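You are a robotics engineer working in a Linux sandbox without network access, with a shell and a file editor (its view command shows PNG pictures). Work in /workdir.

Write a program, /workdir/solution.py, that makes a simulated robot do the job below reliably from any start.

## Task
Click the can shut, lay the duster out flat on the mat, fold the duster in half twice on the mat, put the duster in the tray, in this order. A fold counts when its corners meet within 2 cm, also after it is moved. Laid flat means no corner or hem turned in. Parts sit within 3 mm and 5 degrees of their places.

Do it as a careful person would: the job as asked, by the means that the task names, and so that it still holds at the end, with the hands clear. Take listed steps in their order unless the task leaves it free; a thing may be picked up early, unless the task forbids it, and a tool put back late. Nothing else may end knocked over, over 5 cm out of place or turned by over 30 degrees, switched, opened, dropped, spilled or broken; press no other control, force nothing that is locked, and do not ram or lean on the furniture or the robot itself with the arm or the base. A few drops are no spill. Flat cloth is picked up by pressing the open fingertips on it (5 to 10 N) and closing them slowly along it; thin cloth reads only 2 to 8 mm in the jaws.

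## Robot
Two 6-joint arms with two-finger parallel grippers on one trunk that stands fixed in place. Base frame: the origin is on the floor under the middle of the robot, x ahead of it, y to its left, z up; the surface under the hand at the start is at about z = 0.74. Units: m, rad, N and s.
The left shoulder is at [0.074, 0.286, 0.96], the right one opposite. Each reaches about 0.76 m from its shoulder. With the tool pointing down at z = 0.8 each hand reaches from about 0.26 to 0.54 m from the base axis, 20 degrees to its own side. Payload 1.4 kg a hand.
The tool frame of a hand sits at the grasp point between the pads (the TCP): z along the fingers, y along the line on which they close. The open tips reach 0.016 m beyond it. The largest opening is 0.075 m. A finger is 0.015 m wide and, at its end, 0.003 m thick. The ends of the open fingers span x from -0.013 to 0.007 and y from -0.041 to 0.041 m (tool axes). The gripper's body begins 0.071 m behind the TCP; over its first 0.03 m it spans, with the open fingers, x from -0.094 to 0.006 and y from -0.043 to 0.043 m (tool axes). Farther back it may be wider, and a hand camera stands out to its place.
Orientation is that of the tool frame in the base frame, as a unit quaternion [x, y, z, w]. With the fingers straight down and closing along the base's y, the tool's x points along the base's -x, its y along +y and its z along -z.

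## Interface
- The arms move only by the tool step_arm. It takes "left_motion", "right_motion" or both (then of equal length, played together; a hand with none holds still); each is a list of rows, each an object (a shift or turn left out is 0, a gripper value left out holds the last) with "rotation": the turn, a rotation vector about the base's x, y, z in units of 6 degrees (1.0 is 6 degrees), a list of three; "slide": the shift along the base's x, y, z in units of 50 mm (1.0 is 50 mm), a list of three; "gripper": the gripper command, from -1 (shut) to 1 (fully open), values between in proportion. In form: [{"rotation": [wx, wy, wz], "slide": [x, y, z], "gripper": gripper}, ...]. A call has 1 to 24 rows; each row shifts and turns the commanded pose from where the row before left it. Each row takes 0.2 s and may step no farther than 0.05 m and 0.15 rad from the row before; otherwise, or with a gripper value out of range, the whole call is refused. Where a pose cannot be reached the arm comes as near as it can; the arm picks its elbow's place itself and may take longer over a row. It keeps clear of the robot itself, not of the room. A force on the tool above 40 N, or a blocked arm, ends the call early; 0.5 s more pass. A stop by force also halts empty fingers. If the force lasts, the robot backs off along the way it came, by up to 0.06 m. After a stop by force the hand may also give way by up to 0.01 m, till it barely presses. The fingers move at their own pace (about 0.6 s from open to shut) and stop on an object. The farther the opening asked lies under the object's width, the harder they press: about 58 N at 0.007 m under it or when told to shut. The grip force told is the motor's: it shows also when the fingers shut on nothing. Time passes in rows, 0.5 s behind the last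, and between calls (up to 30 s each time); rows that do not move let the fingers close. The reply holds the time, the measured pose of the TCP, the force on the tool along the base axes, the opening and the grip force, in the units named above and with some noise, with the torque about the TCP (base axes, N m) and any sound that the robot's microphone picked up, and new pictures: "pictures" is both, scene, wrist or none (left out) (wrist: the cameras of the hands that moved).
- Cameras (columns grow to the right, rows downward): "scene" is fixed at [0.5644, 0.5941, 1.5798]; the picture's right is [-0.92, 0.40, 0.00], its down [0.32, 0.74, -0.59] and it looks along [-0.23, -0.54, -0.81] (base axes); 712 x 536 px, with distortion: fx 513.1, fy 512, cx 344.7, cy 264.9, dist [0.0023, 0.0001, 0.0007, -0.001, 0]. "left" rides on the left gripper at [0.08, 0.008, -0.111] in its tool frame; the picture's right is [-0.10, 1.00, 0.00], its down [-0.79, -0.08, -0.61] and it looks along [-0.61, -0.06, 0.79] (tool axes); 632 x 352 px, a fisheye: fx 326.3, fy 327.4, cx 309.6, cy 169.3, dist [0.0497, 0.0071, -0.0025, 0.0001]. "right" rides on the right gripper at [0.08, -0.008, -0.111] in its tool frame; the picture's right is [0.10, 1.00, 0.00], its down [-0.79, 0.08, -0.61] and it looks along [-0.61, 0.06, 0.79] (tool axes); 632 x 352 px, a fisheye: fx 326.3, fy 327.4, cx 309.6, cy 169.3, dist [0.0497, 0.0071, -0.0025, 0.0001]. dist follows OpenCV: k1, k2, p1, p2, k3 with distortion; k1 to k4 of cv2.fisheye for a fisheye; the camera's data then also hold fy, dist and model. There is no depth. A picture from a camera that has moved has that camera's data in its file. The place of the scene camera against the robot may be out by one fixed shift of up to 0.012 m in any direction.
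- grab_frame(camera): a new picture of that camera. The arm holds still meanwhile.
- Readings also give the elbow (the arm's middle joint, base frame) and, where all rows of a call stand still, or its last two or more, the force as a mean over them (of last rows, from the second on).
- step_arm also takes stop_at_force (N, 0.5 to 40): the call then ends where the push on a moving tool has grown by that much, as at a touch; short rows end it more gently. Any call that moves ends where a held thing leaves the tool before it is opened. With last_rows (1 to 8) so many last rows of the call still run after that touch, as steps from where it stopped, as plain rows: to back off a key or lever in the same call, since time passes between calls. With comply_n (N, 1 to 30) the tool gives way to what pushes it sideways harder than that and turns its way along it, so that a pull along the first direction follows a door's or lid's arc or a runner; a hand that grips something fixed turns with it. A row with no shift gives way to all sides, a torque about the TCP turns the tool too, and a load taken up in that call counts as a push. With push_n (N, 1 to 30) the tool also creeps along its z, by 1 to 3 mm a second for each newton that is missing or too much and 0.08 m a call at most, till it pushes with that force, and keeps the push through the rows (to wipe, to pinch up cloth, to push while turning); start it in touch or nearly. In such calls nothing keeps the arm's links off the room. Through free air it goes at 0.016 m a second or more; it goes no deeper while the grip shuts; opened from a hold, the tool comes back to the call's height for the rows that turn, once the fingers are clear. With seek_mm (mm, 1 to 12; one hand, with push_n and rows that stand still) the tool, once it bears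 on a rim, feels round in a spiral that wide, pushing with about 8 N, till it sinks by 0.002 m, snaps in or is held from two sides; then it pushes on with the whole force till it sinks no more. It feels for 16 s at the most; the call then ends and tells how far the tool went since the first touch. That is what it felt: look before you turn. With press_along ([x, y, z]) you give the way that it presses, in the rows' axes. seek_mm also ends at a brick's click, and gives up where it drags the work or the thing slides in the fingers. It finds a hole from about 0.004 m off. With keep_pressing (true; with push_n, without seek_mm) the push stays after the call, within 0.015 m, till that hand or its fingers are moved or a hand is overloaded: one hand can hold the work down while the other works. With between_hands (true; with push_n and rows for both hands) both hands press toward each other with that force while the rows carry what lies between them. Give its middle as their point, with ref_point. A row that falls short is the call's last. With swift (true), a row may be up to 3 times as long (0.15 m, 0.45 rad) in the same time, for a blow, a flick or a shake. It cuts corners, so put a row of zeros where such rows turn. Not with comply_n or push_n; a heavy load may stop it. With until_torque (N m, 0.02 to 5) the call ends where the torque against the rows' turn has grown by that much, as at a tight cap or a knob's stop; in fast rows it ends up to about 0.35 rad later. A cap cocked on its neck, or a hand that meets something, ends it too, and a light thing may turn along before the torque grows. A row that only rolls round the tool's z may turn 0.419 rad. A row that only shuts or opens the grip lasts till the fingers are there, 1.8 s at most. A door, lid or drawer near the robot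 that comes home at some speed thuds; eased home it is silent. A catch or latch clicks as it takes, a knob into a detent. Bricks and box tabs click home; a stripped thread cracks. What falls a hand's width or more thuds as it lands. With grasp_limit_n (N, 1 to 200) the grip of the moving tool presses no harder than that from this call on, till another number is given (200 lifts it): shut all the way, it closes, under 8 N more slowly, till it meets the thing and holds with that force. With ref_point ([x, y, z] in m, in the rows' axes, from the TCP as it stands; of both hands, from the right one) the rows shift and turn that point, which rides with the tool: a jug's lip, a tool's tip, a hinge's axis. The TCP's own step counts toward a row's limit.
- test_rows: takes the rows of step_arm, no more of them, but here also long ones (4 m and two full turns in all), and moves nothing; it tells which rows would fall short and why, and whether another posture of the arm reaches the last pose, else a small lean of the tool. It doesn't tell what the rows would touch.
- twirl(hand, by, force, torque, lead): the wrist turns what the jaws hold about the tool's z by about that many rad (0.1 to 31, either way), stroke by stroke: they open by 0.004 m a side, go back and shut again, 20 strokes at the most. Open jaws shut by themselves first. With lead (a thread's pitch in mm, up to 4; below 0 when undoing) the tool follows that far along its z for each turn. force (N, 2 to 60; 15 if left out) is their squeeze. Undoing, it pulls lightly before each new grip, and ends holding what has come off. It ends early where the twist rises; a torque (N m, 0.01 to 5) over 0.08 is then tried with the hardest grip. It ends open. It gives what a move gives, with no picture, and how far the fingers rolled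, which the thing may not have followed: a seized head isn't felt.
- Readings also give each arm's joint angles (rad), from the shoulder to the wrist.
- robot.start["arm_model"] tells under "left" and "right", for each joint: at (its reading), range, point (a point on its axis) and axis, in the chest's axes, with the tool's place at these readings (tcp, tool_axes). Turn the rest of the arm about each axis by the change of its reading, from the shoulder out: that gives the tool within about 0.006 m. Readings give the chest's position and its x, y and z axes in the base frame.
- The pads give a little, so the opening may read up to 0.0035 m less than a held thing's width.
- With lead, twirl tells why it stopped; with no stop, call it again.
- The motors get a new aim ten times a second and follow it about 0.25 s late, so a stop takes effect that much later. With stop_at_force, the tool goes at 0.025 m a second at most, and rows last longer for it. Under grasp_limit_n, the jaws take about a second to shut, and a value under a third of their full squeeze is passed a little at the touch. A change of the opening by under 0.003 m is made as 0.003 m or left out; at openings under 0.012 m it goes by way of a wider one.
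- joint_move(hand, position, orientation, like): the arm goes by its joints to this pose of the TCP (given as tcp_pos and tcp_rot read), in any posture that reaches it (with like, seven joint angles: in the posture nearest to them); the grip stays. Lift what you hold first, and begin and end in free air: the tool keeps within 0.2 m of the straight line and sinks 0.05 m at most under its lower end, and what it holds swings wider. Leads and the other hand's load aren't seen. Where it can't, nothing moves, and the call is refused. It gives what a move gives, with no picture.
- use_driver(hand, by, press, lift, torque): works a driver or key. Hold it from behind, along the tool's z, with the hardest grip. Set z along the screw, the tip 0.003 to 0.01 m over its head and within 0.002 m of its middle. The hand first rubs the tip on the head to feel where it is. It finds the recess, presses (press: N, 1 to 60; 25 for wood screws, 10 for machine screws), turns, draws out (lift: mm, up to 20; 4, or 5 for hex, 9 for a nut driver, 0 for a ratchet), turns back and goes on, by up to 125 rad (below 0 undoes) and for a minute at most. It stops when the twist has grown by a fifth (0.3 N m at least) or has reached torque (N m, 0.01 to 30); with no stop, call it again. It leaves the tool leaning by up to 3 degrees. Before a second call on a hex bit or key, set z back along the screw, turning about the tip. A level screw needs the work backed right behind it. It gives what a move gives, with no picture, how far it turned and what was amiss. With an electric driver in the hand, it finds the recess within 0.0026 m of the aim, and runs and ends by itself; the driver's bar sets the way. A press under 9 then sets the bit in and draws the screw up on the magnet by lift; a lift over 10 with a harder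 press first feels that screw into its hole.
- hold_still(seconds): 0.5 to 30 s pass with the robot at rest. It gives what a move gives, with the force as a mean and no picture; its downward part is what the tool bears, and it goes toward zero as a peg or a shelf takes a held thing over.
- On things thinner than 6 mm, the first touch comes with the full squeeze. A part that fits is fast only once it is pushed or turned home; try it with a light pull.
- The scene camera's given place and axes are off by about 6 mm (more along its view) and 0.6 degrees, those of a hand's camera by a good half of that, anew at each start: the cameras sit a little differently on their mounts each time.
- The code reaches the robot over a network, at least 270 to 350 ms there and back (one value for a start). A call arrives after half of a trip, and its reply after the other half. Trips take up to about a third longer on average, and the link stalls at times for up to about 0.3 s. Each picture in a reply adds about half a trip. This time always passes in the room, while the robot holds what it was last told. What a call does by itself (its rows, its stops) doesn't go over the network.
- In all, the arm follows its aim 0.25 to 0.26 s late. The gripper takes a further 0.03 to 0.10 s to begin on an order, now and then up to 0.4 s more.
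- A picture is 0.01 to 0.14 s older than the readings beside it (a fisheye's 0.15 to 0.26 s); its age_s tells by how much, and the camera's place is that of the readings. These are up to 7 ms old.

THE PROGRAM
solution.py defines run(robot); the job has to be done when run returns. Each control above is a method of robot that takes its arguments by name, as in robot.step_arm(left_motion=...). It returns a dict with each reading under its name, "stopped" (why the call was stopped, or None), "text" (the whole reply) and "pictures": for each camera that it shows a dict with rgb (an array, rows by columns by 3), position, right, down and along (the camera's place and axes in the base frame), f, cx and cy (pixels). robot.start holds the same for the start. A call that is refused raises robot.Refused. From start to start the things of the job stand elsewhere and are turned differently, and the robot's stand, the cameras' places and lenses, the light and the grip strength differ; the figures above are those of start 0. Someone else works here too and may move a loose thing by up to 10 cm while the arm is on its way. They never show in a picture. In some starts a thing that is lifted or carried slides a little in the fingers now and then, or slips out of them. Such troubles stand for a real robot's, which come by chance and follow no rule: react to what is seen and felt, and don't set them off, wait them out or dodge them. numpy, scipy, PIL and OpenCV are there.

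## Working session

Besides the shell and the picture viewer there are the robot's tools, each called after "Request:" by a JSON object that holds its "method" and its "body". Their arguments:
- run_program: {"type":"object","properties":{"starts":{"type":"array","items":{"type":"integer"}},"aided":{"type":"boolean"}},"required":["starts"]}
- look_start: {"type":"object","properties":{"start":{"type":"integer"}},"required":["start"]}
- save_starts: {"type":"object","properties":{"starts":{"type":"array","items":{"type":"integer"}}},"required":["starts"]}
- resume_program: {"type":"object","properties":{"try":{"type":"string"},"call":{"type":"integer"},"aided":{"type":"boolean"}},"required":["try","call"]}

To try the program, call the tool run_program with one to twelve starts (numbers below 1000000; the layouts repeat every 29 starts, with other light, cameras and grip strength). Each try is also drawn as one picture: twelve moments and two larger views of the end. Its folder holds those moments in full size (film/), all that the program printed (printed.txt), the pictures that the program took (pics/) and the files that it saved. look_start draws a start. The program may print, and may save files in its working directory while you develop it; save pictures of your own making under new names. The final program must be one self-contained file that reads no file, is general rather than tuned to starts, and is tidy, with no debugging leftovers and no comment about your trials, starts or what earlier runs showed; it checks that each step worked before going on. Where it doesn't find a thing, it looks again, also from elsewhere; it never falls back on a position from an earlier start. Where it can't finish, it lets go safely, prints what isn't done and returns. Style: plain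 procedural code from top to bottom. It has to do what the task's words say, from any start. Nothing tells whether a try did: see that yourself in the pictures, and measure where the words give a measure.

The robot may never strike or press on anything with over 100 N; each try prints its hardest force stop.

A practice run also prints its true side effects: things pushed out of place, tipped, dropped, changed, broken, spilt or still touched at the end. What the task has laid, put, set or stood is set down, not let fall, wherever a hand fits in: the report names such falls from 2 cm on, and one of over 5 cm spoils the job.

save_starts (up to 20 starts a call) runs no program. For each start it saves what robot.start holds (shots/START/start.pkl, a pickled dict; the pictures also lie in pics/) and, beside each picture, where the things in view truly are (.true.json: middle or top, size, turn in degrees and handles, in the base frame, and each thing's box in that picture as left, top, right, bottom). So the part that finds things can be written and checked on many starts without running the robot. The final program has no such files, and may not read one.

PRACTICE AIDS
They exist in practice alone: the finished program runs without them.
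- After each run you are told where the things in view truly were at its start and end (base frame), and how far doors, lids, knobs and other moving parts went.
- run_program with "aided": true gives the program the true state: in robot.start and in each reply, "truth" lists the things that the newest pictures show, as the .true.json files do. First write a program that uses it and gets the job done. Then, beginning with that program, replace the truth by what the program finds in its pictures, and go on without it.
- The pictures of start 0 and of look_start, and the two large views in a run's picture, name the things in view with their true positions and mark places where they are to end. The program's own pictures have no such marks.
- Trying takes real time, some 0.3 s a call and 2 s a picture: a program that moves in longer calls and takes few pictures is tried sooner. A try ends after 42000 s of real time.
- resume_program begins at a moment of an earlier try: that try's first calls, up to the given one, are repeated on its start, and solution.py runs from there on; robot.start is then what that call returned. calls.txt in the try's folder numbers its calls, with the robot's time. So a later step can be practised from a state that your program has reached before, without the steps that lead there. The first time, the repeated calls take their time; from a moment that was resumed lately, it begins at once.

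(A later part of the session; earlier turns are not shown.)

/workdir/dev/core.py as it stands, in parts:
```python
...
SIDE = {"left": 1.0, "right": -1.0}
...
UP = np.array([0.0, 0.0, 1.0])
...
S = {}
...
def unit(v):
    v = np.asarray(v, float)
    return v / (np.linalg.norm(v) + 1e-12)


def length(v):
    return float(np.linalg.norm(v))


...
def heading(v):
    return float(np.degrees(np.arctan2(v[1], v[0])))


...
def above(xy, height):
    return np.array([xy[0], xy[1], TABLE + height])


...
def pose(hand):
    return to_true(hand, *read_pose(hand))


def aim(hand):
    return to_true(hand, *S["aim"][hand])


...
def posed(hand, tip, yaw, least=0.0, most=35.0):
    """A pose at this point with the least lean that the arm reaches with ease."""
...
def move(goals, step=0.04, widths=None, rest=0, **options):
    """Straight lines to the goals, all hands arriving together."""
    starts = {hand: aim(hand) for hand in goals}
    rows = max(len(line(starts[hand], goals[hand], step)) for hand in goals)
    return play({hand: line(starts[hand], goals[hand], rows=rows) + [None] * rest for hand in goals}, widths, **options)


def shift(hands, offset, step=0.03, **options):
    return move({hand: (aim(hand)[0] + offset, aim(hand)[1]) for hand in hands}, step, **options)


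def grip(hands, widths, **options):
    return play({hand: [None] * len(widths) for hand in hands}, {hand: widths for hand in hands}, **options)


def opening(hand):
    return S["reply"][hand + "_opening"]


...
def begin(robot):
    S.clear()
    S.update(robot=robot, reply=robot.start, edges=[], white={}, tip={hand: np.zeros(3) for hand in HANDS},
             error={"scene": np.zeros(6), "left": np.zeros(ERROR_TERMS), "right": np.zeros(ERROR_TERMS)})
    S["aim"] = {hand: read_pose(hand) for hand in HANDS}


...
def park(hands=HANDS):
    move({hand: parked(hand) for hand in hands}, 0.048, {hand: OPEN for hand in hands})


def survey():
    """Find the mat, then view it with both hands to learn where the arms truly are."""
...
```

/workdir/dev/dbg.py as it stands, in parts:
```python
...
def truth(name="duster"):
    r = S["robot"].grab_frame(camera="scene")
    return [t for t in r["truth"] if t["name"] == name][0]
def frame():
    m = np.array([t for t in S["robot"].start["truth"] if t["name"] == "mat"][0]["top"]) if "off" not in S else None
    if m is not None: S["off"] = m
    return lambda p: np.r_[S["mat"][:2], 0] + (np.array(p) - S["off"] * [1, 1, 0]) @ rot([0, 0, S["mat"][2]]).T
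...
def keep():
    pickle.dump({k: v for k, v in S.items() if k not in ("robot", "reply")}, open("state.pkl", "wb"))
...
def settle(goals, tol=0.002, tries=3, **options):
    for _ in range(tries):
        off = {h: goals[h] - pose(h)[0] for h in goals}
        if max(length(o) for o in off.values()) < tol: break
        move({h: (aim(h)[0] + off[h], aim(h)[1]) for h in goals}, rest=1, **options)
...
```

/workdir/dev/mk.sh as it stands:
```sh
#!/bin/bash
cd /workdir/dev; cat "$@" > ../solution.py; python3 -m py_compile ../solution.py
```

```bash
cd /workdir/dev; cat > e11.py <<'E'
def dist(c): return [round(length(c[i]-c[j])*100) for i,j in [(0,1),(1,2),(2,3),(3,0),(0,2),(1,3)]]
def shut(h,width,limit,push=None,steps=6):
    o={'grasp_limit_n':limit}
    if push: o.update(push_n=push,press_along=[0,0,-1]); grip([h],[width]*6,**o)
    grip([h],list(np.linspace(width,0,steps+1)[1:])+[0],pictures='wrist',**o)
    for _ in range(4):
        if not S['reply']['stopped']: break
        print('  stop',S['reply']['stopped'][:90],opening(h)); grip([h],[0,0],**o)
    print('shut %.1f f %.1f'%(opening(h)*1000,S['reply'][h+'_gripper_force']))
def goto(h,xy,z,yaw,width,least):
    p,R=posed(h,above(xy,z),yaw,least)
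    move({h:(p+0.08*UP,R)},widths={h:width}); move({h:(p+0.004*UP,R)},0.02,rest=1); settle({h:p},tries=2)
def hang(h,mx,my):
    s=SIDE[h]; yaw=-45*s
    shift([h], 0.15*UP, 0.03)
    move({h: posed(h,[mx-0.05,my,1.12],yaw,30,70)},0.03)
    a=np.array([mx-0.14,my-0.09*s]); b=np.array([mx+0.11,my+0.14*s])
    move({h: posed(h,above(a,0.44),yaw,30,70)},0.03,rest=3); c=frame()(truth()['own_corners'])
    L=pose(h)[0][2]-c[:,2].min(); print('L %.2f'%L,dist(c),'open %.1f'%(opening(h)*1000))
    if L>0.42: return None,None
    move({h: posed(h,above(a,L+0.01),yaw,30,70)},0.03)
    b=a+unit(b-a)*(L+0.0)
    move({h: posed(h,above(b,0.02),yaw*0.6,15,35)},0.025)
    grip([h],[0.02,0.05,0.06]); shift([h],[0,0,0.08],rest=2,pictures='wrist'); park([h])
    return frame()(truth()['own_corners']), c[:,2].argmin()
V={0:('c',2,5),1:('c',None,200),2:('c',None,5),3:('c',None,2),4:('t',None,5),5:('t',None,200),6:('c',None,14),7:('tip',None,200)}
def run(robot):
    begin(robot); survey(); frame(); keep()
    kind,push,limit=V[int(os.getcwd().split('start')[-1])%8]; print(kind,push,limit)
    park(['left'])
    mx,my=S['mat'][:2]
    t=truth(); c=frame()(t['own_corners']); cen=frame()(t['centre']); d=unit((cen-c[1])[:2])
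    if kind=='t': goto('right',cen[:2],t['top_z']-0.74-0.04,heading(d)-30,0.06,5)
    else: goto('right',c[1,:2]+(0.008 if kind=='c' else -0.008)*d,0.012 if push else 0.004,heading(d),0.04,25)
    shut('right',0.04,limit,push)
    c,k=hang('right',mx,my)
    if c is None: return
    d=unit(frame()(truth()['centre'])[:2]-c[k,:2])
    goto('left',c[k,:2]+0.015*d,0.012,np.clip(heading(d),-100,30),0.05,15); shut('left',0.05,limit,6)
    hang('left',mx,my)
E
./mk.sh core.py dbg.py e11.py
```

```text
(no output)
```

Request:
{"method": "run_program", "body": {"starts": [0,1,2,3,4,5,6,7], "aided": true}}

```text
start 0: the program ran to its end; ended at 89 s after 40 calls; force stops 0; side effects: none; picture: runs/015_start0/film.png
truly, at the start (base frame, m): wax can middle [0.321, -0.156, 0.759], turned -100.0 degrees; wax can lid middle [0.328, -0.326, 0.746], turned 99.0 degrees; duster middle [0.478, -0.141, 0.76], its own corners [[0.409, -0.117, 0.741], [0.409, -0.22, 0.752], [0.515, -0.112, 0.741], [0.473, -0.033, 0.742]], 24% lying open; mat top [0.41, 0.055, 0.74], turned -90.0 degrees; tray top [0.426, 0.296, 0.744], turned -91.0 degrees; crayon middle [0.321, -0.411, 0.748], turned -20.0 degrees; tray middle [0.426, 0.296, 0.755], turned -91.0 degrees
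truly, at the end (base frame, m): wax can middle [0.321, -0.156, 0.759], turned -100.0 degrees; wax can lid middle [0.328, -0.326, 0.746], turned 99.0 degrees; duster middle [0.383, 0.099, 0.752], its own corners [[0.348, 0.135, 0.757], [0.281, -0.011, 0.741], [0.24, 0.055, 0.743], [0.429, 0.166, 0.741]], 38% lying open; mat top [0.41, 0.055, 0.74], turned -90.0 degrees; tray top [0.428, 0.314, 0.744], turned -86.0 degrees; crayon middle [0.321, -0.411, 0.748], turned -20.0 degrees; tray middle [0.428, 0.314, 0.755], turned -86.0 degrees; blue shorts middle [0.425, -0.675, 0.766], its own corners (two of the hem, then the upper outer ends) [[0.453, -0.598, 0.741], [0.461, -0.775, 0.741], [0.42, -0.664, 0.761], [0.45, -0.655, 0.768]], the middle of its top edge [0.465, -0.604, 0.765], 21% lying open
c 2 5
shut 8.5 f 31.1
L 0.35 [27, 24, 14, 12, 3, 37] open 8.5
shut 8.9 f 5.8
L 0.31 [18, 2, 23, 7, 17, 24] open 2.6

start 1: the program ran to its end; ended at 82 s after 39 calls; force stops 0; side effects: none; picture: runs/015_start1/film.png
truly, at the start (base frame, m): wax can middle [0.304, -0.135, 0.759], turned 50.0 degrees; wax can lid middle [0.271, -0.26, 0.746], turned -110.0 degrees; duster middle [0.491, -0.223, 0.758], its own corners [[0.411, -0.182, 0.741], [0.413, -0.289, 0.749], [0.54, -0.182, 0.742], [0.506, -0.112, 0.741]], 25% lying open; mat top [0.41, 0.055, 0.74], turned -90.0 degrees; tray top [0.461, 0.342, 0.744], turned -100.0 degrees; crayon middle [0.321, -0.411, 0.748], turned -20.0 degrees; tray middle [0.461, 0.342, 0.755], turned -100.0 degrees
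truly, at the end (base frame, m): wax can middle [0.304, -0.135, 0.759], turned 50.0 degrees; wax can lid middle [0.271, -0.26, 0.746], turned -110.0 degrees; duster middle [0.405, 0.094, 0.748], its own corners [[0.408, 0.066, 0.741], [0.27, -0.007, 0.745], [0.346, 0.043, 0.742], [0.521, 0.222, 0.762]], 51% lying open; mat top [0.41, 0.055, 0.74], turned -90.0 degrees; tray top [0.462, 0.353, 0.744], turned -97.0 degrees; crayon middle [0.321, -0.411, 0.748], turned -20.0 degrees; tray middle [0.462, 0.353, 0.755], turned -97.0 degrees; blue shorts middle [0.425, -0.675, 0.766], its own corners (two of the hem, then the upper outer ends) [[0.453, -0.598, 0.741], [0.461, -0.775, 0.741], [0.42, -0.664, 0.761], [0.45, -0.655, 0.768]], the middle of its top edge [0.465, -0.604, 0.765], 21% lying open
c None 200
  stop stopped in row 5 (right hand): the held thing left the tool; the commanded pose is now the 0.006
shut 1.8 f 55.2
L 0.35 [23, 22, 13, 13, 3, 35] open 1.8
shut 2.0 f 52.7
L 0.35 [11, 14, 22, 24, 7, 35] open 2.0

start 2: the program ran to its end; ended at 91 s after 39 calls; force stops 0; side effects: none; picture: runs/015_start2/film.png
truly, at the start (base frame, m): wax can middle [0.376, -0.19, 0.759], turned -23.0 degrees; wax can lid middle [0.358, -0.295, 0.746], turned -132.0 degrees; duster middle [0.562, -0.27, 0.761], its own corners [[0.489, -0.238, 0.741], [0.491, -0.329, 0.752], [0.577, -0.222, 0.746], [0.613, -0.17, 0.754]], 20% lying open; mat top [0.46, 0.055, 0.74], turned -90.0 degrees; tray top [0.484, 0.249, 0.744], turned -122.0 degrees; crayon middle [0.371, -0.411, 0.748], turned -20.0 degrees; tray middle [0.484, 0.249, 0.755], turned -122.0 degrees
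truly, at the end (base frame, m): wax can middle [0.376, -0.19, 0.759], turned -23.0 degrees; wax can lid middle [0.358, -0.295, 0.746], turned -132.0 degrees; duster middle [0.475, 0.011, 0.754], its own corners [[0.426, 0.039, 0.741], [0.607, -0.1, 0.741], [0.467, 0.016, 0.741], [0.365, 0.162, 0.741]], 44% lying open; mat top [0.46, 0.055, 0.74], turned -90.0 degrees; tray top [0.484, 0.249, 0.744], turned -121.0 degrees; crayon middle [0.371, -0.411, 0.748], turned -20.0 degrees; tray middle [0.484, 0.249, 0.755], turned -121.0 degrees; blue shorts middle [0.475, -0.675, 0.766], its own corners (two of the hem, then the upper outer ends) [[0.503, -0.598, 0.741], [0.511, -0.775, 0.741], [0.47, -0.664, 0.761], [0.5, -0.655, 0.768]], the middle of its top edge [0.515, -0.604, 0.765], 21% lying open
c None 5
shut 2.3 f 24.3
L 0.35 [25, 23, 13, 12, 2, 36] open 2.2
shut 0.0 f 5.5
L 0.42 [23, 18, 18, 14, 5, 36] open 0.0

start 3: the program ran to its end; ended at 86 s after 32 calls; force stops 0; side effects: none; picture: runs/015_start3/film.png
truly, at the start (base frame, m): wax can middle [0.362, -0.187, 0.759], turned 17.0 degrees; wax can lid middle [0.356, -0.28, 0.746], turned -136.0 degrees; duster middle [0.559, -0.236, 0.758], its own corners [[0.5, -0.213, 0.741], [0.478, -0.297, 0.766], [0.6, -0.203, 0.744], [0.575, -0.129, 0.743]], 25% lying open; mat top [0.46, 0.005, 0.74], turned -90.0 degrees; tray top [0.404, 0.27, 0.744], turned -84.0 degrees; crayon middle [0.371, -0.461, 0.748], turned -20.0 degrees; tray middle [0.404, 0.27, 0.755], turned -84.0 degrees
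truly, at the end (base frame, m): wax can middle [0.362, -0.187, 0.759], turned 17.0 degrees; wax can lid middle [0.356, -0.28, 0.746], turned -136.0 degrees; duster middle [0.47, 0.005, 0.754], its own corners [[0.418, -0.058, 0.741], [0.603, -0.015, 0.741], [0.442, 0.037, 0.741], [0.347, 0.085, 0.747]], 36% lying open; mat top [0.46, 0.005, 0.74], turned -90.0 degrees; tray top [0.404, 0.27, 0.744], turned -84.0 degrees; crayon middle [0.371, -0.461, 0.748], turned -20.0 degrees
c None 2
shut 2.4 f 24.2
L 0.30 [15, 23, 11, 18, 12, 31] open 2.4
shut 20.6 f 1.5
L 0.43 [19, 17, 11, 16, 10, 27] open 0.0

start 4: the program ran to its end; ended at 74 s after 33 calls; force stops 0; side effects: none; picture: runs/015_start4/film.png
truly, at the start (base frame, m): wax can middle [0.335, -0.138, 0.759], turned -87.0 degrees; wax can lid middle [0.342, -0.252, 0.746], turned -8.0 degrees; duster middle [0.542, -0.19, 0.76], its own corners [[0.501, -0.168, 0.741], [0.453, -0.24, 0.752], [0.593, -0.145, 0.752], [0.567, -0.084, 0.741]], 21% lying open; mat top [0.46, 0.105, 0.74], turned -90.0 degrees; tray top [0.498, 0.383, 0.744], turned -80.0 degrees; crayon middle [0.371, -0.361, 0.748], turned -20.0 degrees; blue shorts middle [0.475, -0.625, 0.766], its own corners (two of the hem, then the upper outer ends) [[0.503, -0.548, 0.741], [0.511, -0.725, 0.741], [0.47, -0.614, 0.761], [0.5, -0.605, 0.768]], the middle of its top edge [0.515, -0.554, 0.765], 21% lying open; tray middle [0.498, 0.383, 0.755], turned -80.0 degrees
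truly, at the end (base frame, m): wax can middle [0.335, -0.138, 0.759], turned -87.0 degrees; wax can lid middle [0.342, -0.252, 0.746], turned -8.0 degrees; duster middle [0.441, 0.111, 0.753], its own corners [[0.331, 0.106, 0.741], [0.337, 0.139, 0.742], [0.522, 0.122, 0.749], [0.417, 0.175, 0.751]], 23% lying open; mat top [0.46, 0.105, 0.74], turned -90.0 degrees; tray top [0.498, 0.383, 0.744], turned -80.0 degrees; crayon middle [0.371, -0.361, 0.748], turned -20.0 degrees; blue shorts middle [0.475, -0.625, 0.766], its own corners (two of the hem, then the upper outer ends) [[0.503, -0.548, 0.741], [0.511, -0.725, 0.741], [0.47, -0.614, 0.761], [0.5, -0.605, 0.768]], the middle of its top edge [0.515, -0.554, 0.765], 21% lying open
t None 5
shut 2.9 f 8.3
L 0.20 [8, 23, 11, 10, 17, 14] open 2.9
shut 16.1 f 3.6
L 0.43 [3, 19, 12, 11, 19, 9] open 0.0

start 5: the program ran to its end; ended at 90 s after 39 calls; force stops 0; side effects: none; picture: runs/015_start5/film.png
truly, at the start (base frame, m): wax can middle [0.385, -0.018, 0.759], turned 49.0 degrees; wax can lid middle [0.328, -0.136, 0.746], turned 102.0 degrees; duster middle [0.566, -0.032, 0.761], its own corners [[0.52, 0.029, 0.741], [0.477, -0.042, 0.762], [0.624, -0.02, 0.742], [0.635, 0.037, 0.754]], 22% lying open; mat top [0.46, 0.205, 0.74], turned -90.0 degrees; tray top [0.529, 0.399, 0.744], turned -69.0 degrees; crayon middle [0.371, -0.261, 0.748], turned -20.0 degrees; tray middle [0.529, 0.399, 0.755], turned -69.0 degrees
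truly, at the end (base frame, m): wax can middle [0.385, -0.018, 0.759], turned 49.0 degrees; wax can lid middle [0.328, -0.136, 0.746], turned 102.0 degrees; duster middle [0.367, 0.148, 0.76], its own corners [[0.306, 0.126, 0.741], [0.398, 0.222, 0.763], [0.29, 0.202, 0.742], [0.352, 0.225, 0.766]], 20% lying open; mat top [0.46, 0.205, 0.74], turned -90.0 degrees; tray top [0.529, 0.399, 0.744], turned -69.0 degrees; crayon middle [0.371, -0.261, 0.748], turned -20.0 degrees; blue shorts middle [0.475, -0.525, 0.766], its own corners (two of the hem, then the upper outer ends) [[0.503, -0.448, 0.741], [0.511, -0.625, 0.741], [0.47, -0.514, 0.761], [0.5, -0.505, 0.768]], the middle of its top edge [0.515, -0.454, 0.765], 21% lying open; tray middle [0.529, 0.399, 0.755], turned -69.0 degrees
t None 200
shut 3.0 f 54.1
L 0.19 [15, 7, 3, 16, 19, 7] open 3.0
shut 6.7 f 7.1
L 0.13 [14, 15, 9, 8, 10, 7] open 3.2

start 6: the program ran to its end; ended at 88 s after 38 calls; force stops 0; side effects: none; picture: runs/015_start6/film.png
truly, at the start (base frame, m): wax can middle [0.288, -0.099, 0.759], turned 99.0 degrees; wax can lid middle [0.339, -0.221, 0.746], turned 3.0 degrees; duster middle [0.506, -0.135, 0.758], its own corners [[0.462, -0.106, 0.741], [0.407, -0.159, 0.755], [0.55, -0.11, 0.746], [0.535, -0.039, 0.743]], 23% lying open; mat top [0.41, 0.155, 0.74], turned -90.0 degrees; tray top [0.474, 0.404, 0.744], turned -83.0 degrees; crayon middle [0.321, -0.311, 0.748], turned -20.0 degrees; tray middle [0.474, 0.404, 0.755], turned -83.0 degrees
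truly, at the end (base frame, m): wax can middle [0.288, -0.099, 0.759], turned 99.0 degrees; wax can lid middle [0.339, -0.221, 0.746], turned 3.0 degrees; duster middle [0.434, 0.179, 0.752], its own corners [[0.361, 0.192, 0.741], [0.343, 0.031, 0.745], [0.339, 0.186, 0.741], [0.564, 0.299, 0.788]], 37% lying open; mat top [0.41, 0.155, 0.74], turned -90.0 degrees; tray top [0.474, 0.404, 0.744], turned -83.0 degrees; crayon middle [0.321, -0.311, 0.748], turned -20.0 degrees; blue shorts middle [0.425, -0.575, 0.766], its own corners (two of the hem, then the upper outer ends) [[0.453, -0.498, 0.741], [0.461, -0.675, 0.741], [0.42, -0.564, 0.761], [0.45, -0.555, 0.768]], the middle of its top edge [0.465, -0.504, 0.765], 21% lying open; tray middle [0.474, 0.404, 0.755], turned -83.0 degrees
c None 14
shut 3.3 f 17.6
L 0.26 [13, 20, 7, 14, 8, 27] open 3.3
shut 2.4 f 27.4
L 0.37 [14, 14, 25, 23, 4, 36] open 2.4

start 7: the program ran to its end; ended at 91 s after 38 calls; force stops 0; side effects: none; picture: runs/015_start7/film.png
truly, at the start (base frame, m): wax can middle [0.273, -0.023, 0.759], turned -54.0 degrees; wax can lid middle [0.28, -0.162, 0.746], turned -143.0 degrees; duster middle [0.476, 0.008, 0.759], its own corners [[0.417, 0.015, 0.741], [0.408, -0.077, 0.75], [0.525, 0.047, 0.741], [0.432, 0.1, 0.742]], 26% lying open; mat top [0.36, 0.205, 0.74], turned -90.0 degrees; tray top [0.446, 0.475, 0.744], turned -106.0 degrees; crayon middle [0.271, -0.261, 0.748], turned -20.0 degrees; tray middle [0.446, 0.475, 0.755], turned -106.0 degrees
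truly, at the end (base frame, m): wax can middle [0.273, -0.023, 0.759], turned -54.0 degrees; wax can lid middle [0.28, -0.162, 0.746], turned -143.0 degrees; duster middle [0.357, 0.219, 0.749], its own corners [[0.247, 0.257, 0.741], [0.315, 0.081, 0.741], [0.289, 0.155, 0.754], [0.457, 0.339, 0.766]], 47% lying open; mat top [0.36, 0.205, 0.74], turned -90.0 degrees; tray top [0.449, 0.487, 0.744], turned -105.0 degrees; blue shorts middle [0.375, -0.525, 0.766], its own corners (two of the hem, then the upper outer ends) [[0.403, -0.448, 0.741], [0.411, -0.625, 0.741], [0.37, -0.514, 0.761], [0.4, -0.505, 0.768]], the middle of its top edge [0.415, -0.454, 0.765], 21% lying open; crayon middle [0.271, -0.261, 0.748], turned -20.0 degrees; tray middle [0.449, 0.487, 0.755], turned -105.0 degrees
tip None 200
shut 1.3 f 50.1
L 0.36 [26, 24, 14, 12, 3, 38] open 1.3
shut 3.6 f 18.3
L 0.35 [16, 14, 25, 26, 3, 37] open 3.4
```

```bash
cd /workdir/runs; python3 - <<'E'
import cv2,numpy as np,glob
rows=[]
for s in range(8):
    fs=[f for f in sorted(glob.glob(f'015_start{s}/pics/*.png')) if 'scene' not in f and int(f.split('/')[-1][:3])>8][:4]
    ims=[cv2.imread(f)[0:330,90:560] for f in fs]
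    while len(ims)<4: ims.append(ims[0]*0)
    rows.append(cv2.resize(np.hstack(ims[1:4]),None,fx=.7,fy=.7,interpolation=cv2.INTER_AREA))
cv2.imwrite('/workdir/tmp/a.png',np.hstack([np.vstack(rows[:4]),np.vstack(rows[4:])]))
E
```

```text
(no output)
```

View /workdir/tmp/a.png

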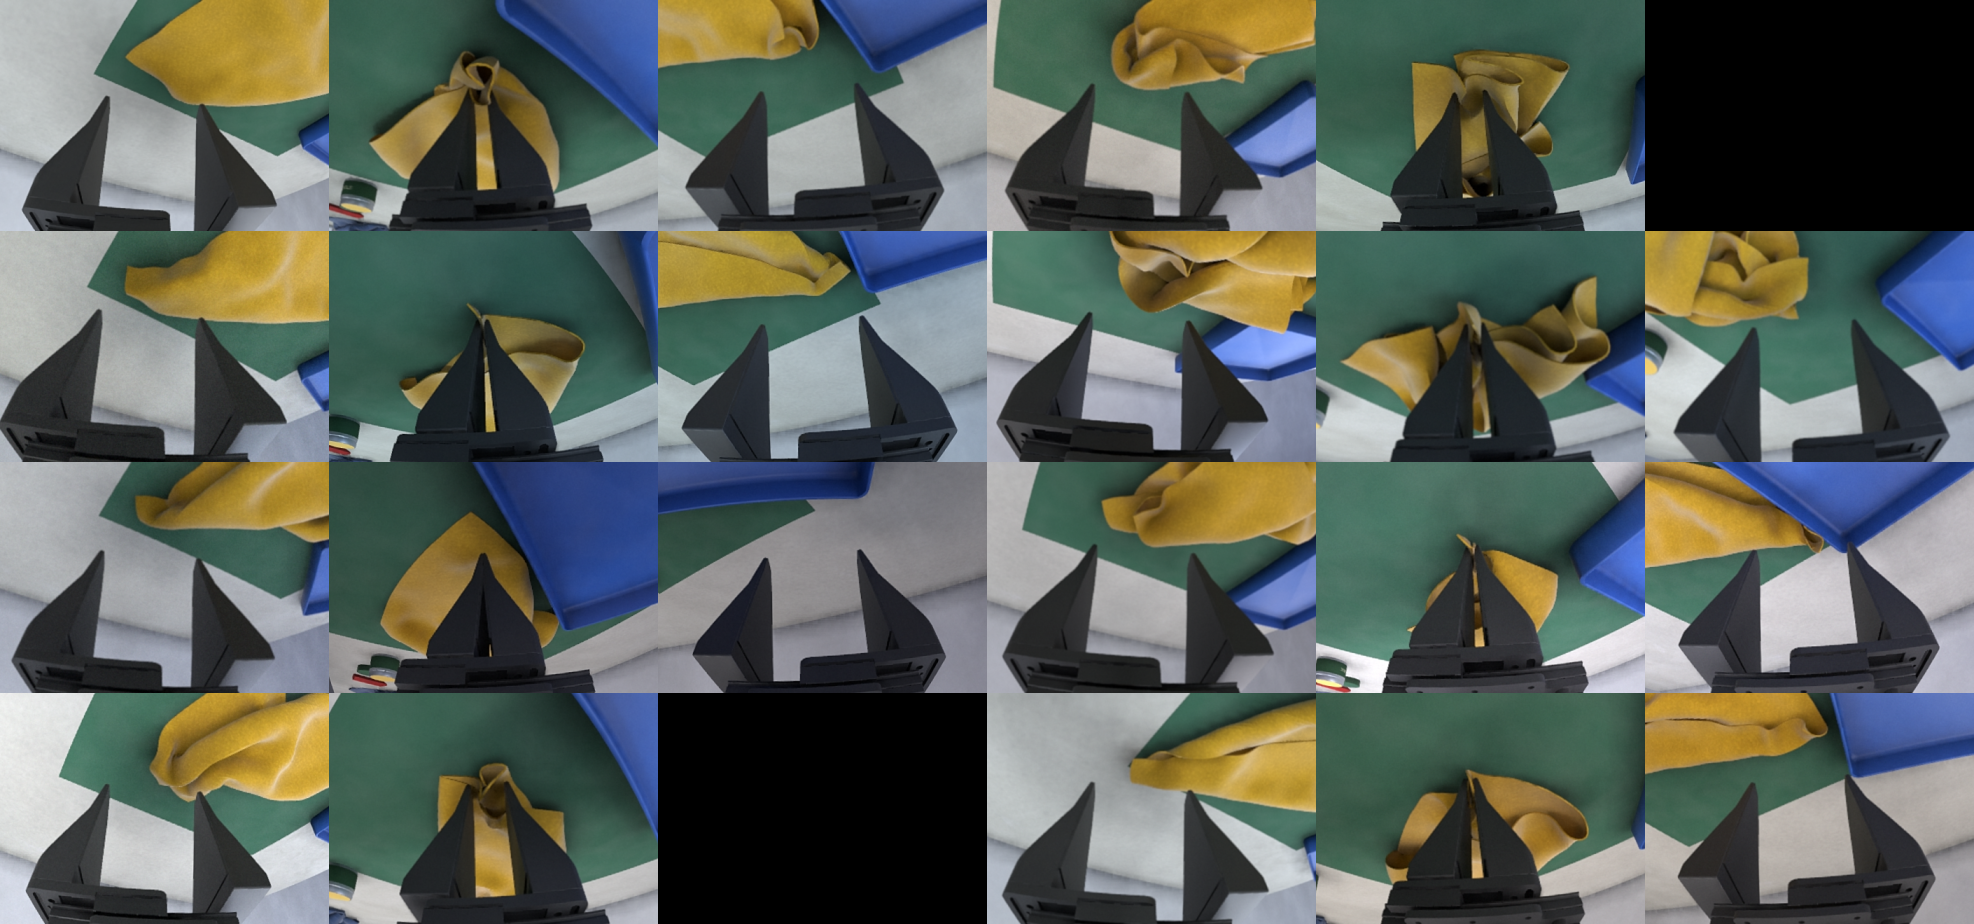

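```bash
cd /workdir/dev; cat > x.py <<'E'
def dist(c): return [round(length(c[i]-c[j])*100) for i,j in [(0,1),(1,2),(2,3),(3,0),(0,2),(1,3)]]
def startno(): return int(os.getcwd().split('start')[-1])
def shut(h,width,gap,push=None,steps=6,pics=True):
    o={}
    if push: o.update(push_n=push,press_along=[0,0,-1]); grip([h],[width]*6,**o)
    grip([h],list(np.linspace(width,gap,steps+1)[1:])+[gap],**({'pictures':'wrist'} if pics else {}),**o)
    for _ in range(4):
        if not S['reply']['stopped']: break
        print('  stop',S['reply']['stopped'][:60],opening(h)); grip([h],[gap]*2,**o)
    print('shut %.1f f %.1f'%(opening(h)*1000,S['reply'][h+'_gripper_force']))
def goto(h,xy,z,yaw,width,least):
    p,R=posed(h,above(xy,z),yaw,least)
    move({h:(p+0.08*UP,R)},widths={h:width}); move({h:(p+0.004*UP,R)},0.02,rest=1); settle({h:p},tries=2)
E
cat > e12.py <<'E'
def hang(h,mx,my):
    s=SIDE[h]; yaw=-45*s
    shift([h], 0.15*UP, 0.03); print((S['reply']['stopped'] or '')[:60],end='')
    move({h: posed(h,[mx-0.05,my,1.12],yaw,30,70)},0.03); print((S['reply']['stopped'] or '')[:60],end='')
    a=np.array([mx-0.14,my-0.05*s]); b=np.array([mx+0.11,my+0.16*s])
    move({h: posed(h,above(a,0.44),yaw,30,70)},0.03,rest=3); c=frame()(truth()['own_corners'])
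    L=pose(h)[0][2]-c[:,2].min(); print('L %.2f'%L,dist(c),'open %.1f f %.1f'%(opening(h)*1000,S['reply'][h+'_gripper_force']))
    if c[:,2].max()<0.85: return None,None
    move({h: posed(h,above(a,L+0.01),yaw,30,70)},0.03)
    b=a+unit(b-a)*(L+0.0)
    move({h: posed(h,above(b,0.02),yaw*0.6,15,35)},0.025)
    grip([h],[0.02,0.05,0.06]); shift([h],[0,0,0.08],rest=2,pictures='wrist'); park([h])
    return frame()(truth()['own_corners']), c[:,2].argmin()
V={0:('c',3),1:('c',4),2:('c',5),3:('c',7),4:('t',4),5:('t',6),6:('t',9),7:('tip',4)}
def run(robot):
    begin(robot); survey(); frame(); keep()
    kind,gap=V[startno()%8]; print(kind,gap)
    park(['left'])
    mx,my=S['mat'][:2]
    t=truth(); c=frame()(t['own_corners']); cen=frame()(t['centre']); d=unit((cen-c[1])[:2])
    move({'right':posed('right',above(cen[:2]+[-0.02,-0.02],0.15),heading(d),0)},rest=2,pictures='wrist')
    if kind=='t': goto('right',cen[:2],t['top_z']-0.74-0.04,heading(d)-30,0.06,5)
    else: goto('right',c[1,:2]+(0.008 if kind=='c' else -0.008)*d,0.004,heading(d),0.04,25)
    shut('right',0.04,gap/1000)
    c,k=hang('right',mx,my)
    if c is None: return
    d=unit(frame()(truth()['centre'])[:2]-c[k,:2])
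    goto('left',c[k,:2]+0.015*d,0.012,np.clip(heading(d),-100,30),0.05,15); shut('left',0.05,0.003+0.001*(startno()%2),6)
    hang('left',mx,my)
E
./mk.sh core.py dbg.py x.py e12.py
```

```text
(no output)
```

Request:
{"method": "run_program", "body": {"starts": [8,9,10,11,12,13,14,15], "aided": true}}

```text
start 8: the program ran to its end; ended at 37 s after 17 calls; force stops 0; side effects: none; picture: runs/016_start8/film.png
truly, at the start (base frame, m): wax can middle [0.249, -0.092, 0.759], turned 94.0 degrees; wax can lid middle [0.342, -0.175, 0.746], turned -155.0 degrees; duster middle [0.476, -0.07, 0.758], its own corners [[0.427, -0.064, 0.741], [0.396, -0.138, 0.756], [0.512, -0.035, 0.741], [0.474, 0.038, 0.743]], 24% lying open; mat top [0.41, 0.155, 0.74], turned -90.0 degrees; tray top [0.421, 0.405, 0.744], turned -70.0 degrees; crayon middle [0.321, -0.311, 0.748], turned -20.0 degrees; tray middle [0.421, 0.405, 0.755], turned -70.0 degrees
truly, at the end (base frame, m): wax can middle [0.249, -0.092, 0.759], turned 94.0 degrees; wax can lid middle [0.342, -0.175, 0.746], turned -155.0 degrees; duster middle [0.475, -0.071, 0.758], its own corners [[0.428, -0.066, 0.741], [0.382, -0.136, 0.757], [0.512, -0.035, 0.741], [0.474, 0.038, 0.743]], 25% lying open; mat top [0.41, 0.155, 0.74], turned -90.0 degrees; tray top [0.421, 0.405, 0.744], turned -70.0 degrees; tray middle [0.421, 0.405, 0.755], turned -70.0 degrees
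c 3
shut 3.5 f 0.0
L 0.42 [9, 17, 8, 11, 9, 20] open 3.5 f 0.0

start 9: the program ran to its end; ended at 40 s after 18 calls; force stops 0; side effects: none; picture: runs/016_start9/film.png
truly, at the start (base frame, m): wax can middle [0.284, -0.077, 0.759], turned -150.0 degrees; wax can lid middle [0.306, -0.19, 0.746], turned 112.0 degrees; duster middle [0.526, -0.128, 0.76], its own corners [[0.459, -0.054, 0.741], [0.436, -0.139, 0.758], [0.61, -0.126, 0.741], [0.548, -0.051, 0.741]], 24% lying open; mat top [0.41, 0.155, 0.74], turned -90.0 degrees; tray top [0.449, 0.41, 0.744], turned -73.0 degrees; crayon middle [0.321, -0.311, 0.748], turned -20.0 degrees; tray middle [0.449, 0.41, 0.755], turned -73.0 degrees
truly, at the end (base frame, m): wax can middle [0.284, -0.077, 0.759], turned -150.0 degrees; wax can lid middle [0.306, -0.19, 0.746], turned 112.0 degrees; duster middle [0.523, -0.127, 0.759], its own corners [[0.455, -0.051, 0.741], [0.419, -0.125, 0.764], [0.61, -0.126, 0.741], [0.548, -0.051, 0.741]], 26% lying open; mat top [0.41, 0.155, 0.74], turned -90.0 degrees; tray top [0.449, 0.41, 0.744], turned -73.0 degrees; tray middle [0.449, 0.41, 0.755], turned -73.0 degrees
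c 4
shut 4.2 f 0.2
L 0.42 [9, 19, 10, 9, 17, 15] open 4.2 f 0.0

start 10: the program ran to its end; ended at 48 s after 18 calls; force stops 0; side effects: none; picture: runs/016_start10/film.png
truly, at the start (base frame, m): wax can middle [0.336, -0.135, 0.759], turned 102.0 degrees; wax can lid middle [0.3, -0.307, 0.746], turned -125.0 degrees; duster middle [0.487, -0.166, 0.758], its own corners [[0.424, -0.162, 0.741], [0.414, -0.243, 0.75], [0.514, -0.113, 0.742], [0.447, -0.08, 0.741]], 25% lying open; mat top [0.41, 0.055, 0.74], turned -90.0 degrees; tray top [0.367, 0.28, 0.744], turned -93.0 degrees; crayon middle [0.322, -0.411, 0.748], turned -20.0 degrees; tray middle [0.367, 0.28, 0.755], turned -93.0 degrees
truly, at the end (base frame, m): wax can middle [0.336, -0.135, 0.759], turned 102.0 degrees; wax can lid middle [0.3, -0.307, 0.746], turned -125.0 degrees; duster middle [0.483, -0.167, 0.758], its own corners [[0.424, -0.162, 0.741], [0.396, -0.237, 0.747], [0.516, -0.118, 0.742], [0.447, -0.08, 0.741]], 26% lying open; mat top [0.41, 0.055, 0.74], turned -90.0 degrees; tray top [0.367, 0.28, 0.744], turned -93.0 degrees; tray middle [0.367, 0.28, 0.755], turned -93.0 degrees
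c 5
shut 5.3 f 0.2
L 0.43 [8, 17, 8, 9, 10, 17] open 5.3 f 0.1

start 11: the program ran to its end; ended at 74 s after 33 calls; force stops 0; side effects: none; picture: runs/016_start11/film.png
truly, at the start (base frame, m): wax can middle [0.387, -0.15, 0.759], turned 86.0 degrees; wax can lid middle [0.495, -0.271, 0.746], turned -38.0 degrees; duster middle [0.513, -0.088, 0.757], its own corners [[0.421, -0.098, 0.741], [0.456, -0.155, 0.756], [0.541, -0.003, 0.741], [0.478, -0.008, 0.741]], 22% lying open; mat top [0.46, 0.105, 0.74], turned -90.0 degrees; tray top [0.502, 0.306, 0.744], turned -107.0 degrees; crayon middle [0.371, -0.361, 0.748], turned -20.0 degrees; blue shorts middle [0.475, -0.625, 0.766], its own corners (two of the hem, then the upper outer ends) [[0.503, -0.548, 0.741], [0.511, -0.725, 0.741], [0.47, -0.614, 0.761], [0.5, -0.605, 0.768]], the middle of its top edge [0.515, -0.554, 0.765], 21% lying open; tray middle [0.502, 0.306, 0.755], turned -107.0 degrees
truly, at the end (base frame, m): wax can middle [0.387, -0.15, 0.759], turned 86.0 degrees; wax can lid middle [0.495, -0.271, 0.746], turned -38.0 degrees; duster middle [0.408, 0.107, 0.758], its own corners [[0.489, 0.078, 0.741], [0.419, 0.212, 0.751], [0.46, -0.004, 0.741], [0.344, 0.059, 0.766]], 26% lying open; mat top [0.46, 0.105, 0.74], turned -90.0 degrees; tray top [0.502, 0.306, 0.744], turned -107.0 degrees; crayon middle [0.371, -0.361, 0.748], turned -20.0 degrees; blue shorts middle [0.475, -0.625, 0.766], its own corners (two of the hem, then the upper outer ends) [[0.503, -0.548, 0.741], [0.511, -0.725, 0.741], [0.47, -0.614, 0.761], [0.5, -0.605, 0.768]], the middle of its top edge [0.515, -0.554, 0.765], 21% lying open
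c 7
shut 8.7 f 26.9
L 0.37 [26, 26, 13, 12, 2, 38] open 8.7 f 26.6
shut 3.0 f 0.1
L 0.42 [15, 22, 13, 15, 9, 17] open 3.0 f 0.0

start 12: the program ran to its end; ended at 37 s after 17 calls; force stops 0; side effects: none; picture: runs/016_start12/film.png
truly, at the start (base frame, m): wax can middle [0.394, -0.357, 0.759], turned -124.0 degrees; wax can lid middle [0.324, -0.249, 0.746], turned -170.0 degrees; duster middle [0.512, -0.221, 0.758], its own corners [[0.452, -0.207, 0.741], [0.44, -0.294, 0.755], [0.557, -0.185, 0.743], [0.491, -0.111, 0.744]], 25% lying open; mat top [0.46, 0.005, 0.74], turned -90.0 degrees; tray top [0.453, 0.266, 0.744], turned -116.0 degrees; crayon middle [0.371, -0.461, 0.748], turned -20.0 degrees; tray middle [0.453, 0.266, 0.755], turned -116.0 degrees
truly, at the end (base frame, m): wax can middle [0.394, -0.357, 0.759], turned -124.0 degrees; wax can lid middle [0.324, -0.249, 0.746], turned -170.0 degrees; duster middle [0.513, -0.221, 0.756], its own corners [[0.452, -0.207, 0.741], [0.44, -0.295, 0.753], [0.557, -0.186, 0.743], [0.49, -0.111, 0.746]], 26% lying open; mat top [0.46, 0.005, 0.74], turned -90.0 degrees; tray top [0.453, 0.266, 0.744], turned -116.0 degrees; tray middle [0.453, 0.266, 0.755], turned -116.0 degrees
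t 4
shut 4.0 f 0.0
L 0.43 [9, 16, 10, 10, 11, 19] open 4.0 f 0.1

start 13: the program ran to its end; ended at 38 s after 17 calls; force stops 0; side effects: none; picture: runs/016_start13/film.png
truly, at the start (base frame, m): wax can middle [0.354, -0.148, 0.759], turned -106.0 degrees; wax can lid middle [0.325, -0.293, 0.746], turned -52.0 degrees; duster middle [0.471, -0.238, 0.759], its own corners [[0.422, -0.215, 0.741], [0.381, -0.291, 0.749], [0.518, -0.222, 0.741], [0.518, -0.137, 0.743]], 24% lying open; mat top [0.41, 0.055, 0.74], turned -90.0 degrees; tray top [0.463, 0.308, 0.744], turned -73.0 degrees; crayon middle [0.321, -0.411, 0.748], turned -20.0 degrees; tray middle [0.463, 0.308, 0.755], turned -73.0 degrees
truly, at the end (base frame, m): wax can middle [0.354, -0.148, 0.759], turned -106.0 degrees; wax can lid middle [0.325, -0.293, 0.746], turned -52.0 degrees; duster middle [0.472, -0.237, 0.759], its own corners [[0.422, -0.215, 0.741], [0.381, -0.291, 0.749], [0.518, -0.222, 0.741], [0.518, -0.136, 0.742]], 25% lying open; mat top [0.41, 0.055, 0.74], turned -90.0 degrees; tray top [0.463, 0.308, 0.744], turned -73.0 degrees; tray middle [0.463, 0.308, 0.755], turned -73.0 degrees
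t 6
shut 5.0 f 0.0
L 0.43 [9, 15, 9, 12, 10, 21] open 5.0 f 0.1

start 14: the program ran to its end; ended at 43 s after 17 calls; force stops 0; side effects: none; picture: runs/016_start14/film.png
truly, at the start (base frame, m): wax can middle [0.288, -0.114, 0.759], turned -30.0 degrees; wax can lid middle [0.381, -0.11, 0.746], turned -24.0 degrees; duster middle [0.557, -0.148, 0.761], its own corners [[0.466, -0.124, 0.741], [0.483, -0.217, 0.752], [0.633, -0.094, 0.741], [0.585, -0.048, 0.758]], 22% lying open; mat top [0.46, 0.105, 0.74], turned -90.0 degrees; tray top [0.396, 0.301, 0.744], turned -91.0 degrees; crayon middle [0.371, -0.361, 0.748], turned -20.0 degrees; tray middle [0.396, 0.301, 0.755], turned -91.0 degrees
truly, at the end (base frame, m): wax can middle [0.288, -0.114, 0.759], turned -30.0 degrees; wax can lid middle [0.381, -0.11, 0.746], turned -24.0 degrees; duster middle [0.557, -0.148, 0.761], its own corners [[0.466, -0.124, 0.741], [0.483, -0.216, 0.751], [0.632, -0.094, 0.741], [0.585, -0.048, 0.758]], 22% lying open; mat top [0.46, 0.105, 0.74], turned -90.0 degrees; tray top [0.396, 0.301, 0.744], turned -91.0 degrees; tray middle [0.396, 0.301, 0.755], turned -91.0 degrees
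t 9
shut 8.2 f 0.6
L 0.43 [9, 19, 7, 14, 17, 20] open 8.0 f 0.2

start 15: the program ran to its end; ended at 38 s after 18 calls; force stops 0; side effects: none; picture: runs/016_start15/film.png
truly, at the start (base frame, m): wax can middle [0.212, -0.103, 0.759], turned 34.0 degrees; wax can lid middle [0.344, -0.216, 0.746], turned -109.0 degrees; duster middle [0.517, -0.18, 0.759], its own corners [[0.463, -0.181, 0.741], [0.438, -0.257, 0.751], [0.563, -0.149, 0.741], [0.533, -0.083, 0.746]], 25% lying open; mat top [0.41, 0.105, 0.74], turned -90.0 degrees; tray top [0.363, 0.381, 0.744], turned -71.0 degrees; crayon middle [0.321, -0.361, 0.748], turned -20.0 degrees; tray middle [0.363, 0.381, 0.755], turned -71.0 degrees
truly, at the end (base frame, m): wax can middle [0.212, -0.103, 0.759], turned 34.0 degrees; wax can lid middle [0.344, -0.216, 0.746], turned -109.0 degrees; duster middle [0.517, -0.18, 0.759], its own corners [[0.463, -0.181, 0.741], [0.433, -0.254, 0.75], [0.563, -0.149, 0.741], [0.533, -0.083, 0.746]], 25% lying open; mat top [0.41, 0.105, 0.74], turned -90.0 degrees; tray top [0.363, 0.381, 0.744], turned -71.0 degrees; tray middle [0.363, 0.381, 0.755], turned -71.0 degrees
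tip 4
shut 4.0 f 0.0
L 0.42 [8, 17, 7, 12, 10, 20] open 4.0 f 0.1
```

```bash
cd /workdir/runs; python3 - <<'E'
import cv2,numpy as np,glob
ims=[]
for s in range(8,16):
    fs=[f for f in sorted(glob.glob(f'016_start{s}/pics/*right.png')) if int(f.split('/')[-1][:3])>8]
    ims.append(cv2.resize(cv2.imread(fs[0])[0:250,160:480],None,fx=1.55,fy=1.55,interpolation=cv2.INTER_CUBIC))
cv2.imwrite('/workdir/tmp/a.png',np.vstack([np.hstack(ims[:4]),np.hstack(ims[4:])]))
E
```

```text
(no output)
```

View /workdir/tmp/a.png

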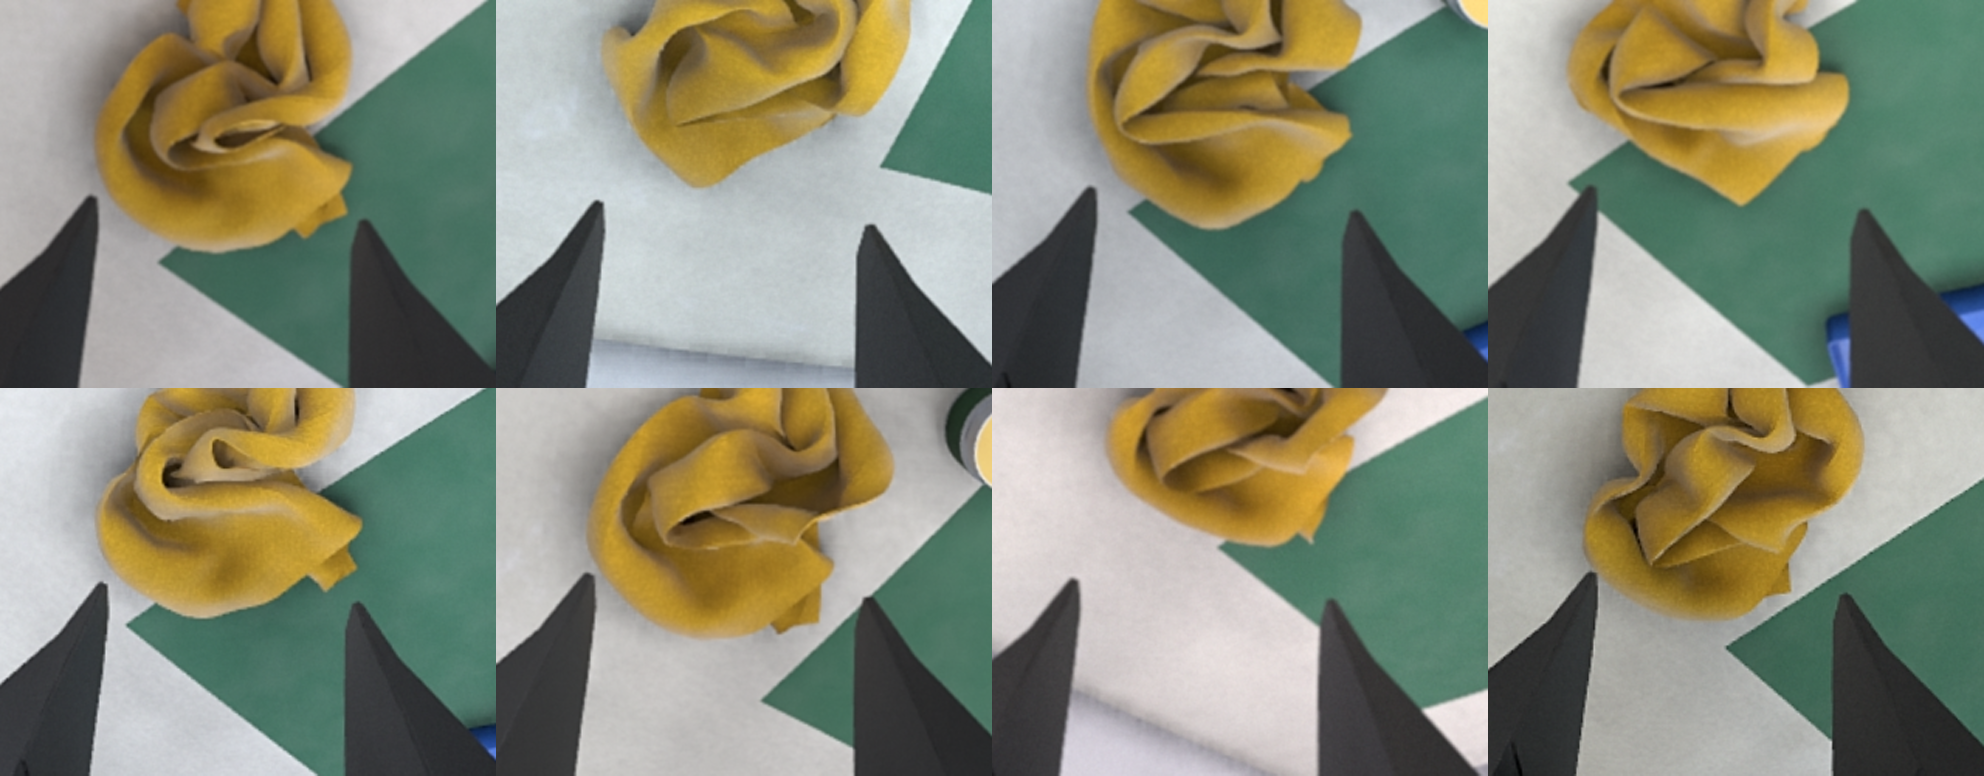

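```bash
cd /workdir/dev; cat > e13.py <<'E'
def close(h,width,steps=3,**o):
    grip([h],list(np.linspace(width,0,steps+1)[1:]),**o)
    for _ in range(3):
        if not S['reply']['stopped']: break
        grip([h],[0],**o)
    return opening(h)>0.0007
def hang(h,mx,my):
    s=SIDE[h]; yaw=-45*s
    shift([h], 0.15*UP, 0.03); print((S['reply']['stopped'] or '')[:60],end='')
    move({h: posed(h,[mx-0.05,my,1.12],yaw,30,70)},0.03); print((S['reply']['stopped'] or '')[:60],end='')
    a=np.array([mx-0.17,my-0.04*s]); b=np.array([mx+0.11,my+0.14*s])
    move({h: posed(h,above(a,0.46),yaw,30,70)},0.03,rest=3); c=frame()(truth()['own_corners'])
    L=pose(h)[0][2]-c[:,2].min(); print('L %.2f'%L,dist(c),'open %.1f'%(opening(h)*1000))
    if c[:,2].max()<0.85: return None,None
    move({h: posed(h,above(a,L+0.01),yaw,30,70)},0.03)
    b=a+unit(b-a)*(L+0.02)
    move({h: posed(h,above(b,0.02),yaw*0.6,15,35)},0.025)
    grip([h],[0.02,0.05,0.06]); shift([h],[0,0,0.06],rest=2,pictures='wrist'); park([h])
    return frame()(truth()['own_corners']), c[:,2].argmin()
V={0:(25,0,8),1:(25,0,12),2:(25,4,16),3:(25,4,10),4:(10,0,8),5:(10,0,12),6:(10,4,16),7:(10,4,20)}
def run(robot):
    begin(robot); survey(); frame(); keep()
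    pitch,extra,bite=V[startno()%8]; print(pitch,extra,bite)
    park(['left']); h='right'
    mx,my=S['mat'][:2]
    t=truth(); c=frame()(t['own_corners']); cen=frame()(t['centre']); d=unit((cen-c[1])[:2])
    goto(h,c[1,:2]-0.024*d,0.005,heading(d),0.04,pitch)
    for k in range(8):
        if close(h,0.04): break
        grip([h],[0.04]); p=above(c[1,:2]+(-0.019+0.005*k)*d,0.005); move({h:(aim(h)[0]+p-pose(h)[0],aim(h)[1])},rest=1)
    print('k',k,'b %.0f'%((pose(h)[0]-c[1])[:2]@d*1000),'z %.3f'%c[1,2])
    if extra:
        grip([h],[0.04]); shift([h],np.r_[d*extra/1000,0],rest=1); close(h,0.04)
    grip([h],[0],pictures='wrist')
    c,k=hang('right',mx,my)
    if c is None: return
    h='left'; d=unit(frame()(truth()['centre'])[:2]-c[k,:2])
    goto(h,c[k,:2]+bite/1000*d,0.010,np.clip(heading(d),-100,30),0.05,15); shut(h,0.05,0,4)
    hang('left',mx,my)
E
./mk.sh core.py dbg.py x.py e13.py
```

```text
(no output)
```

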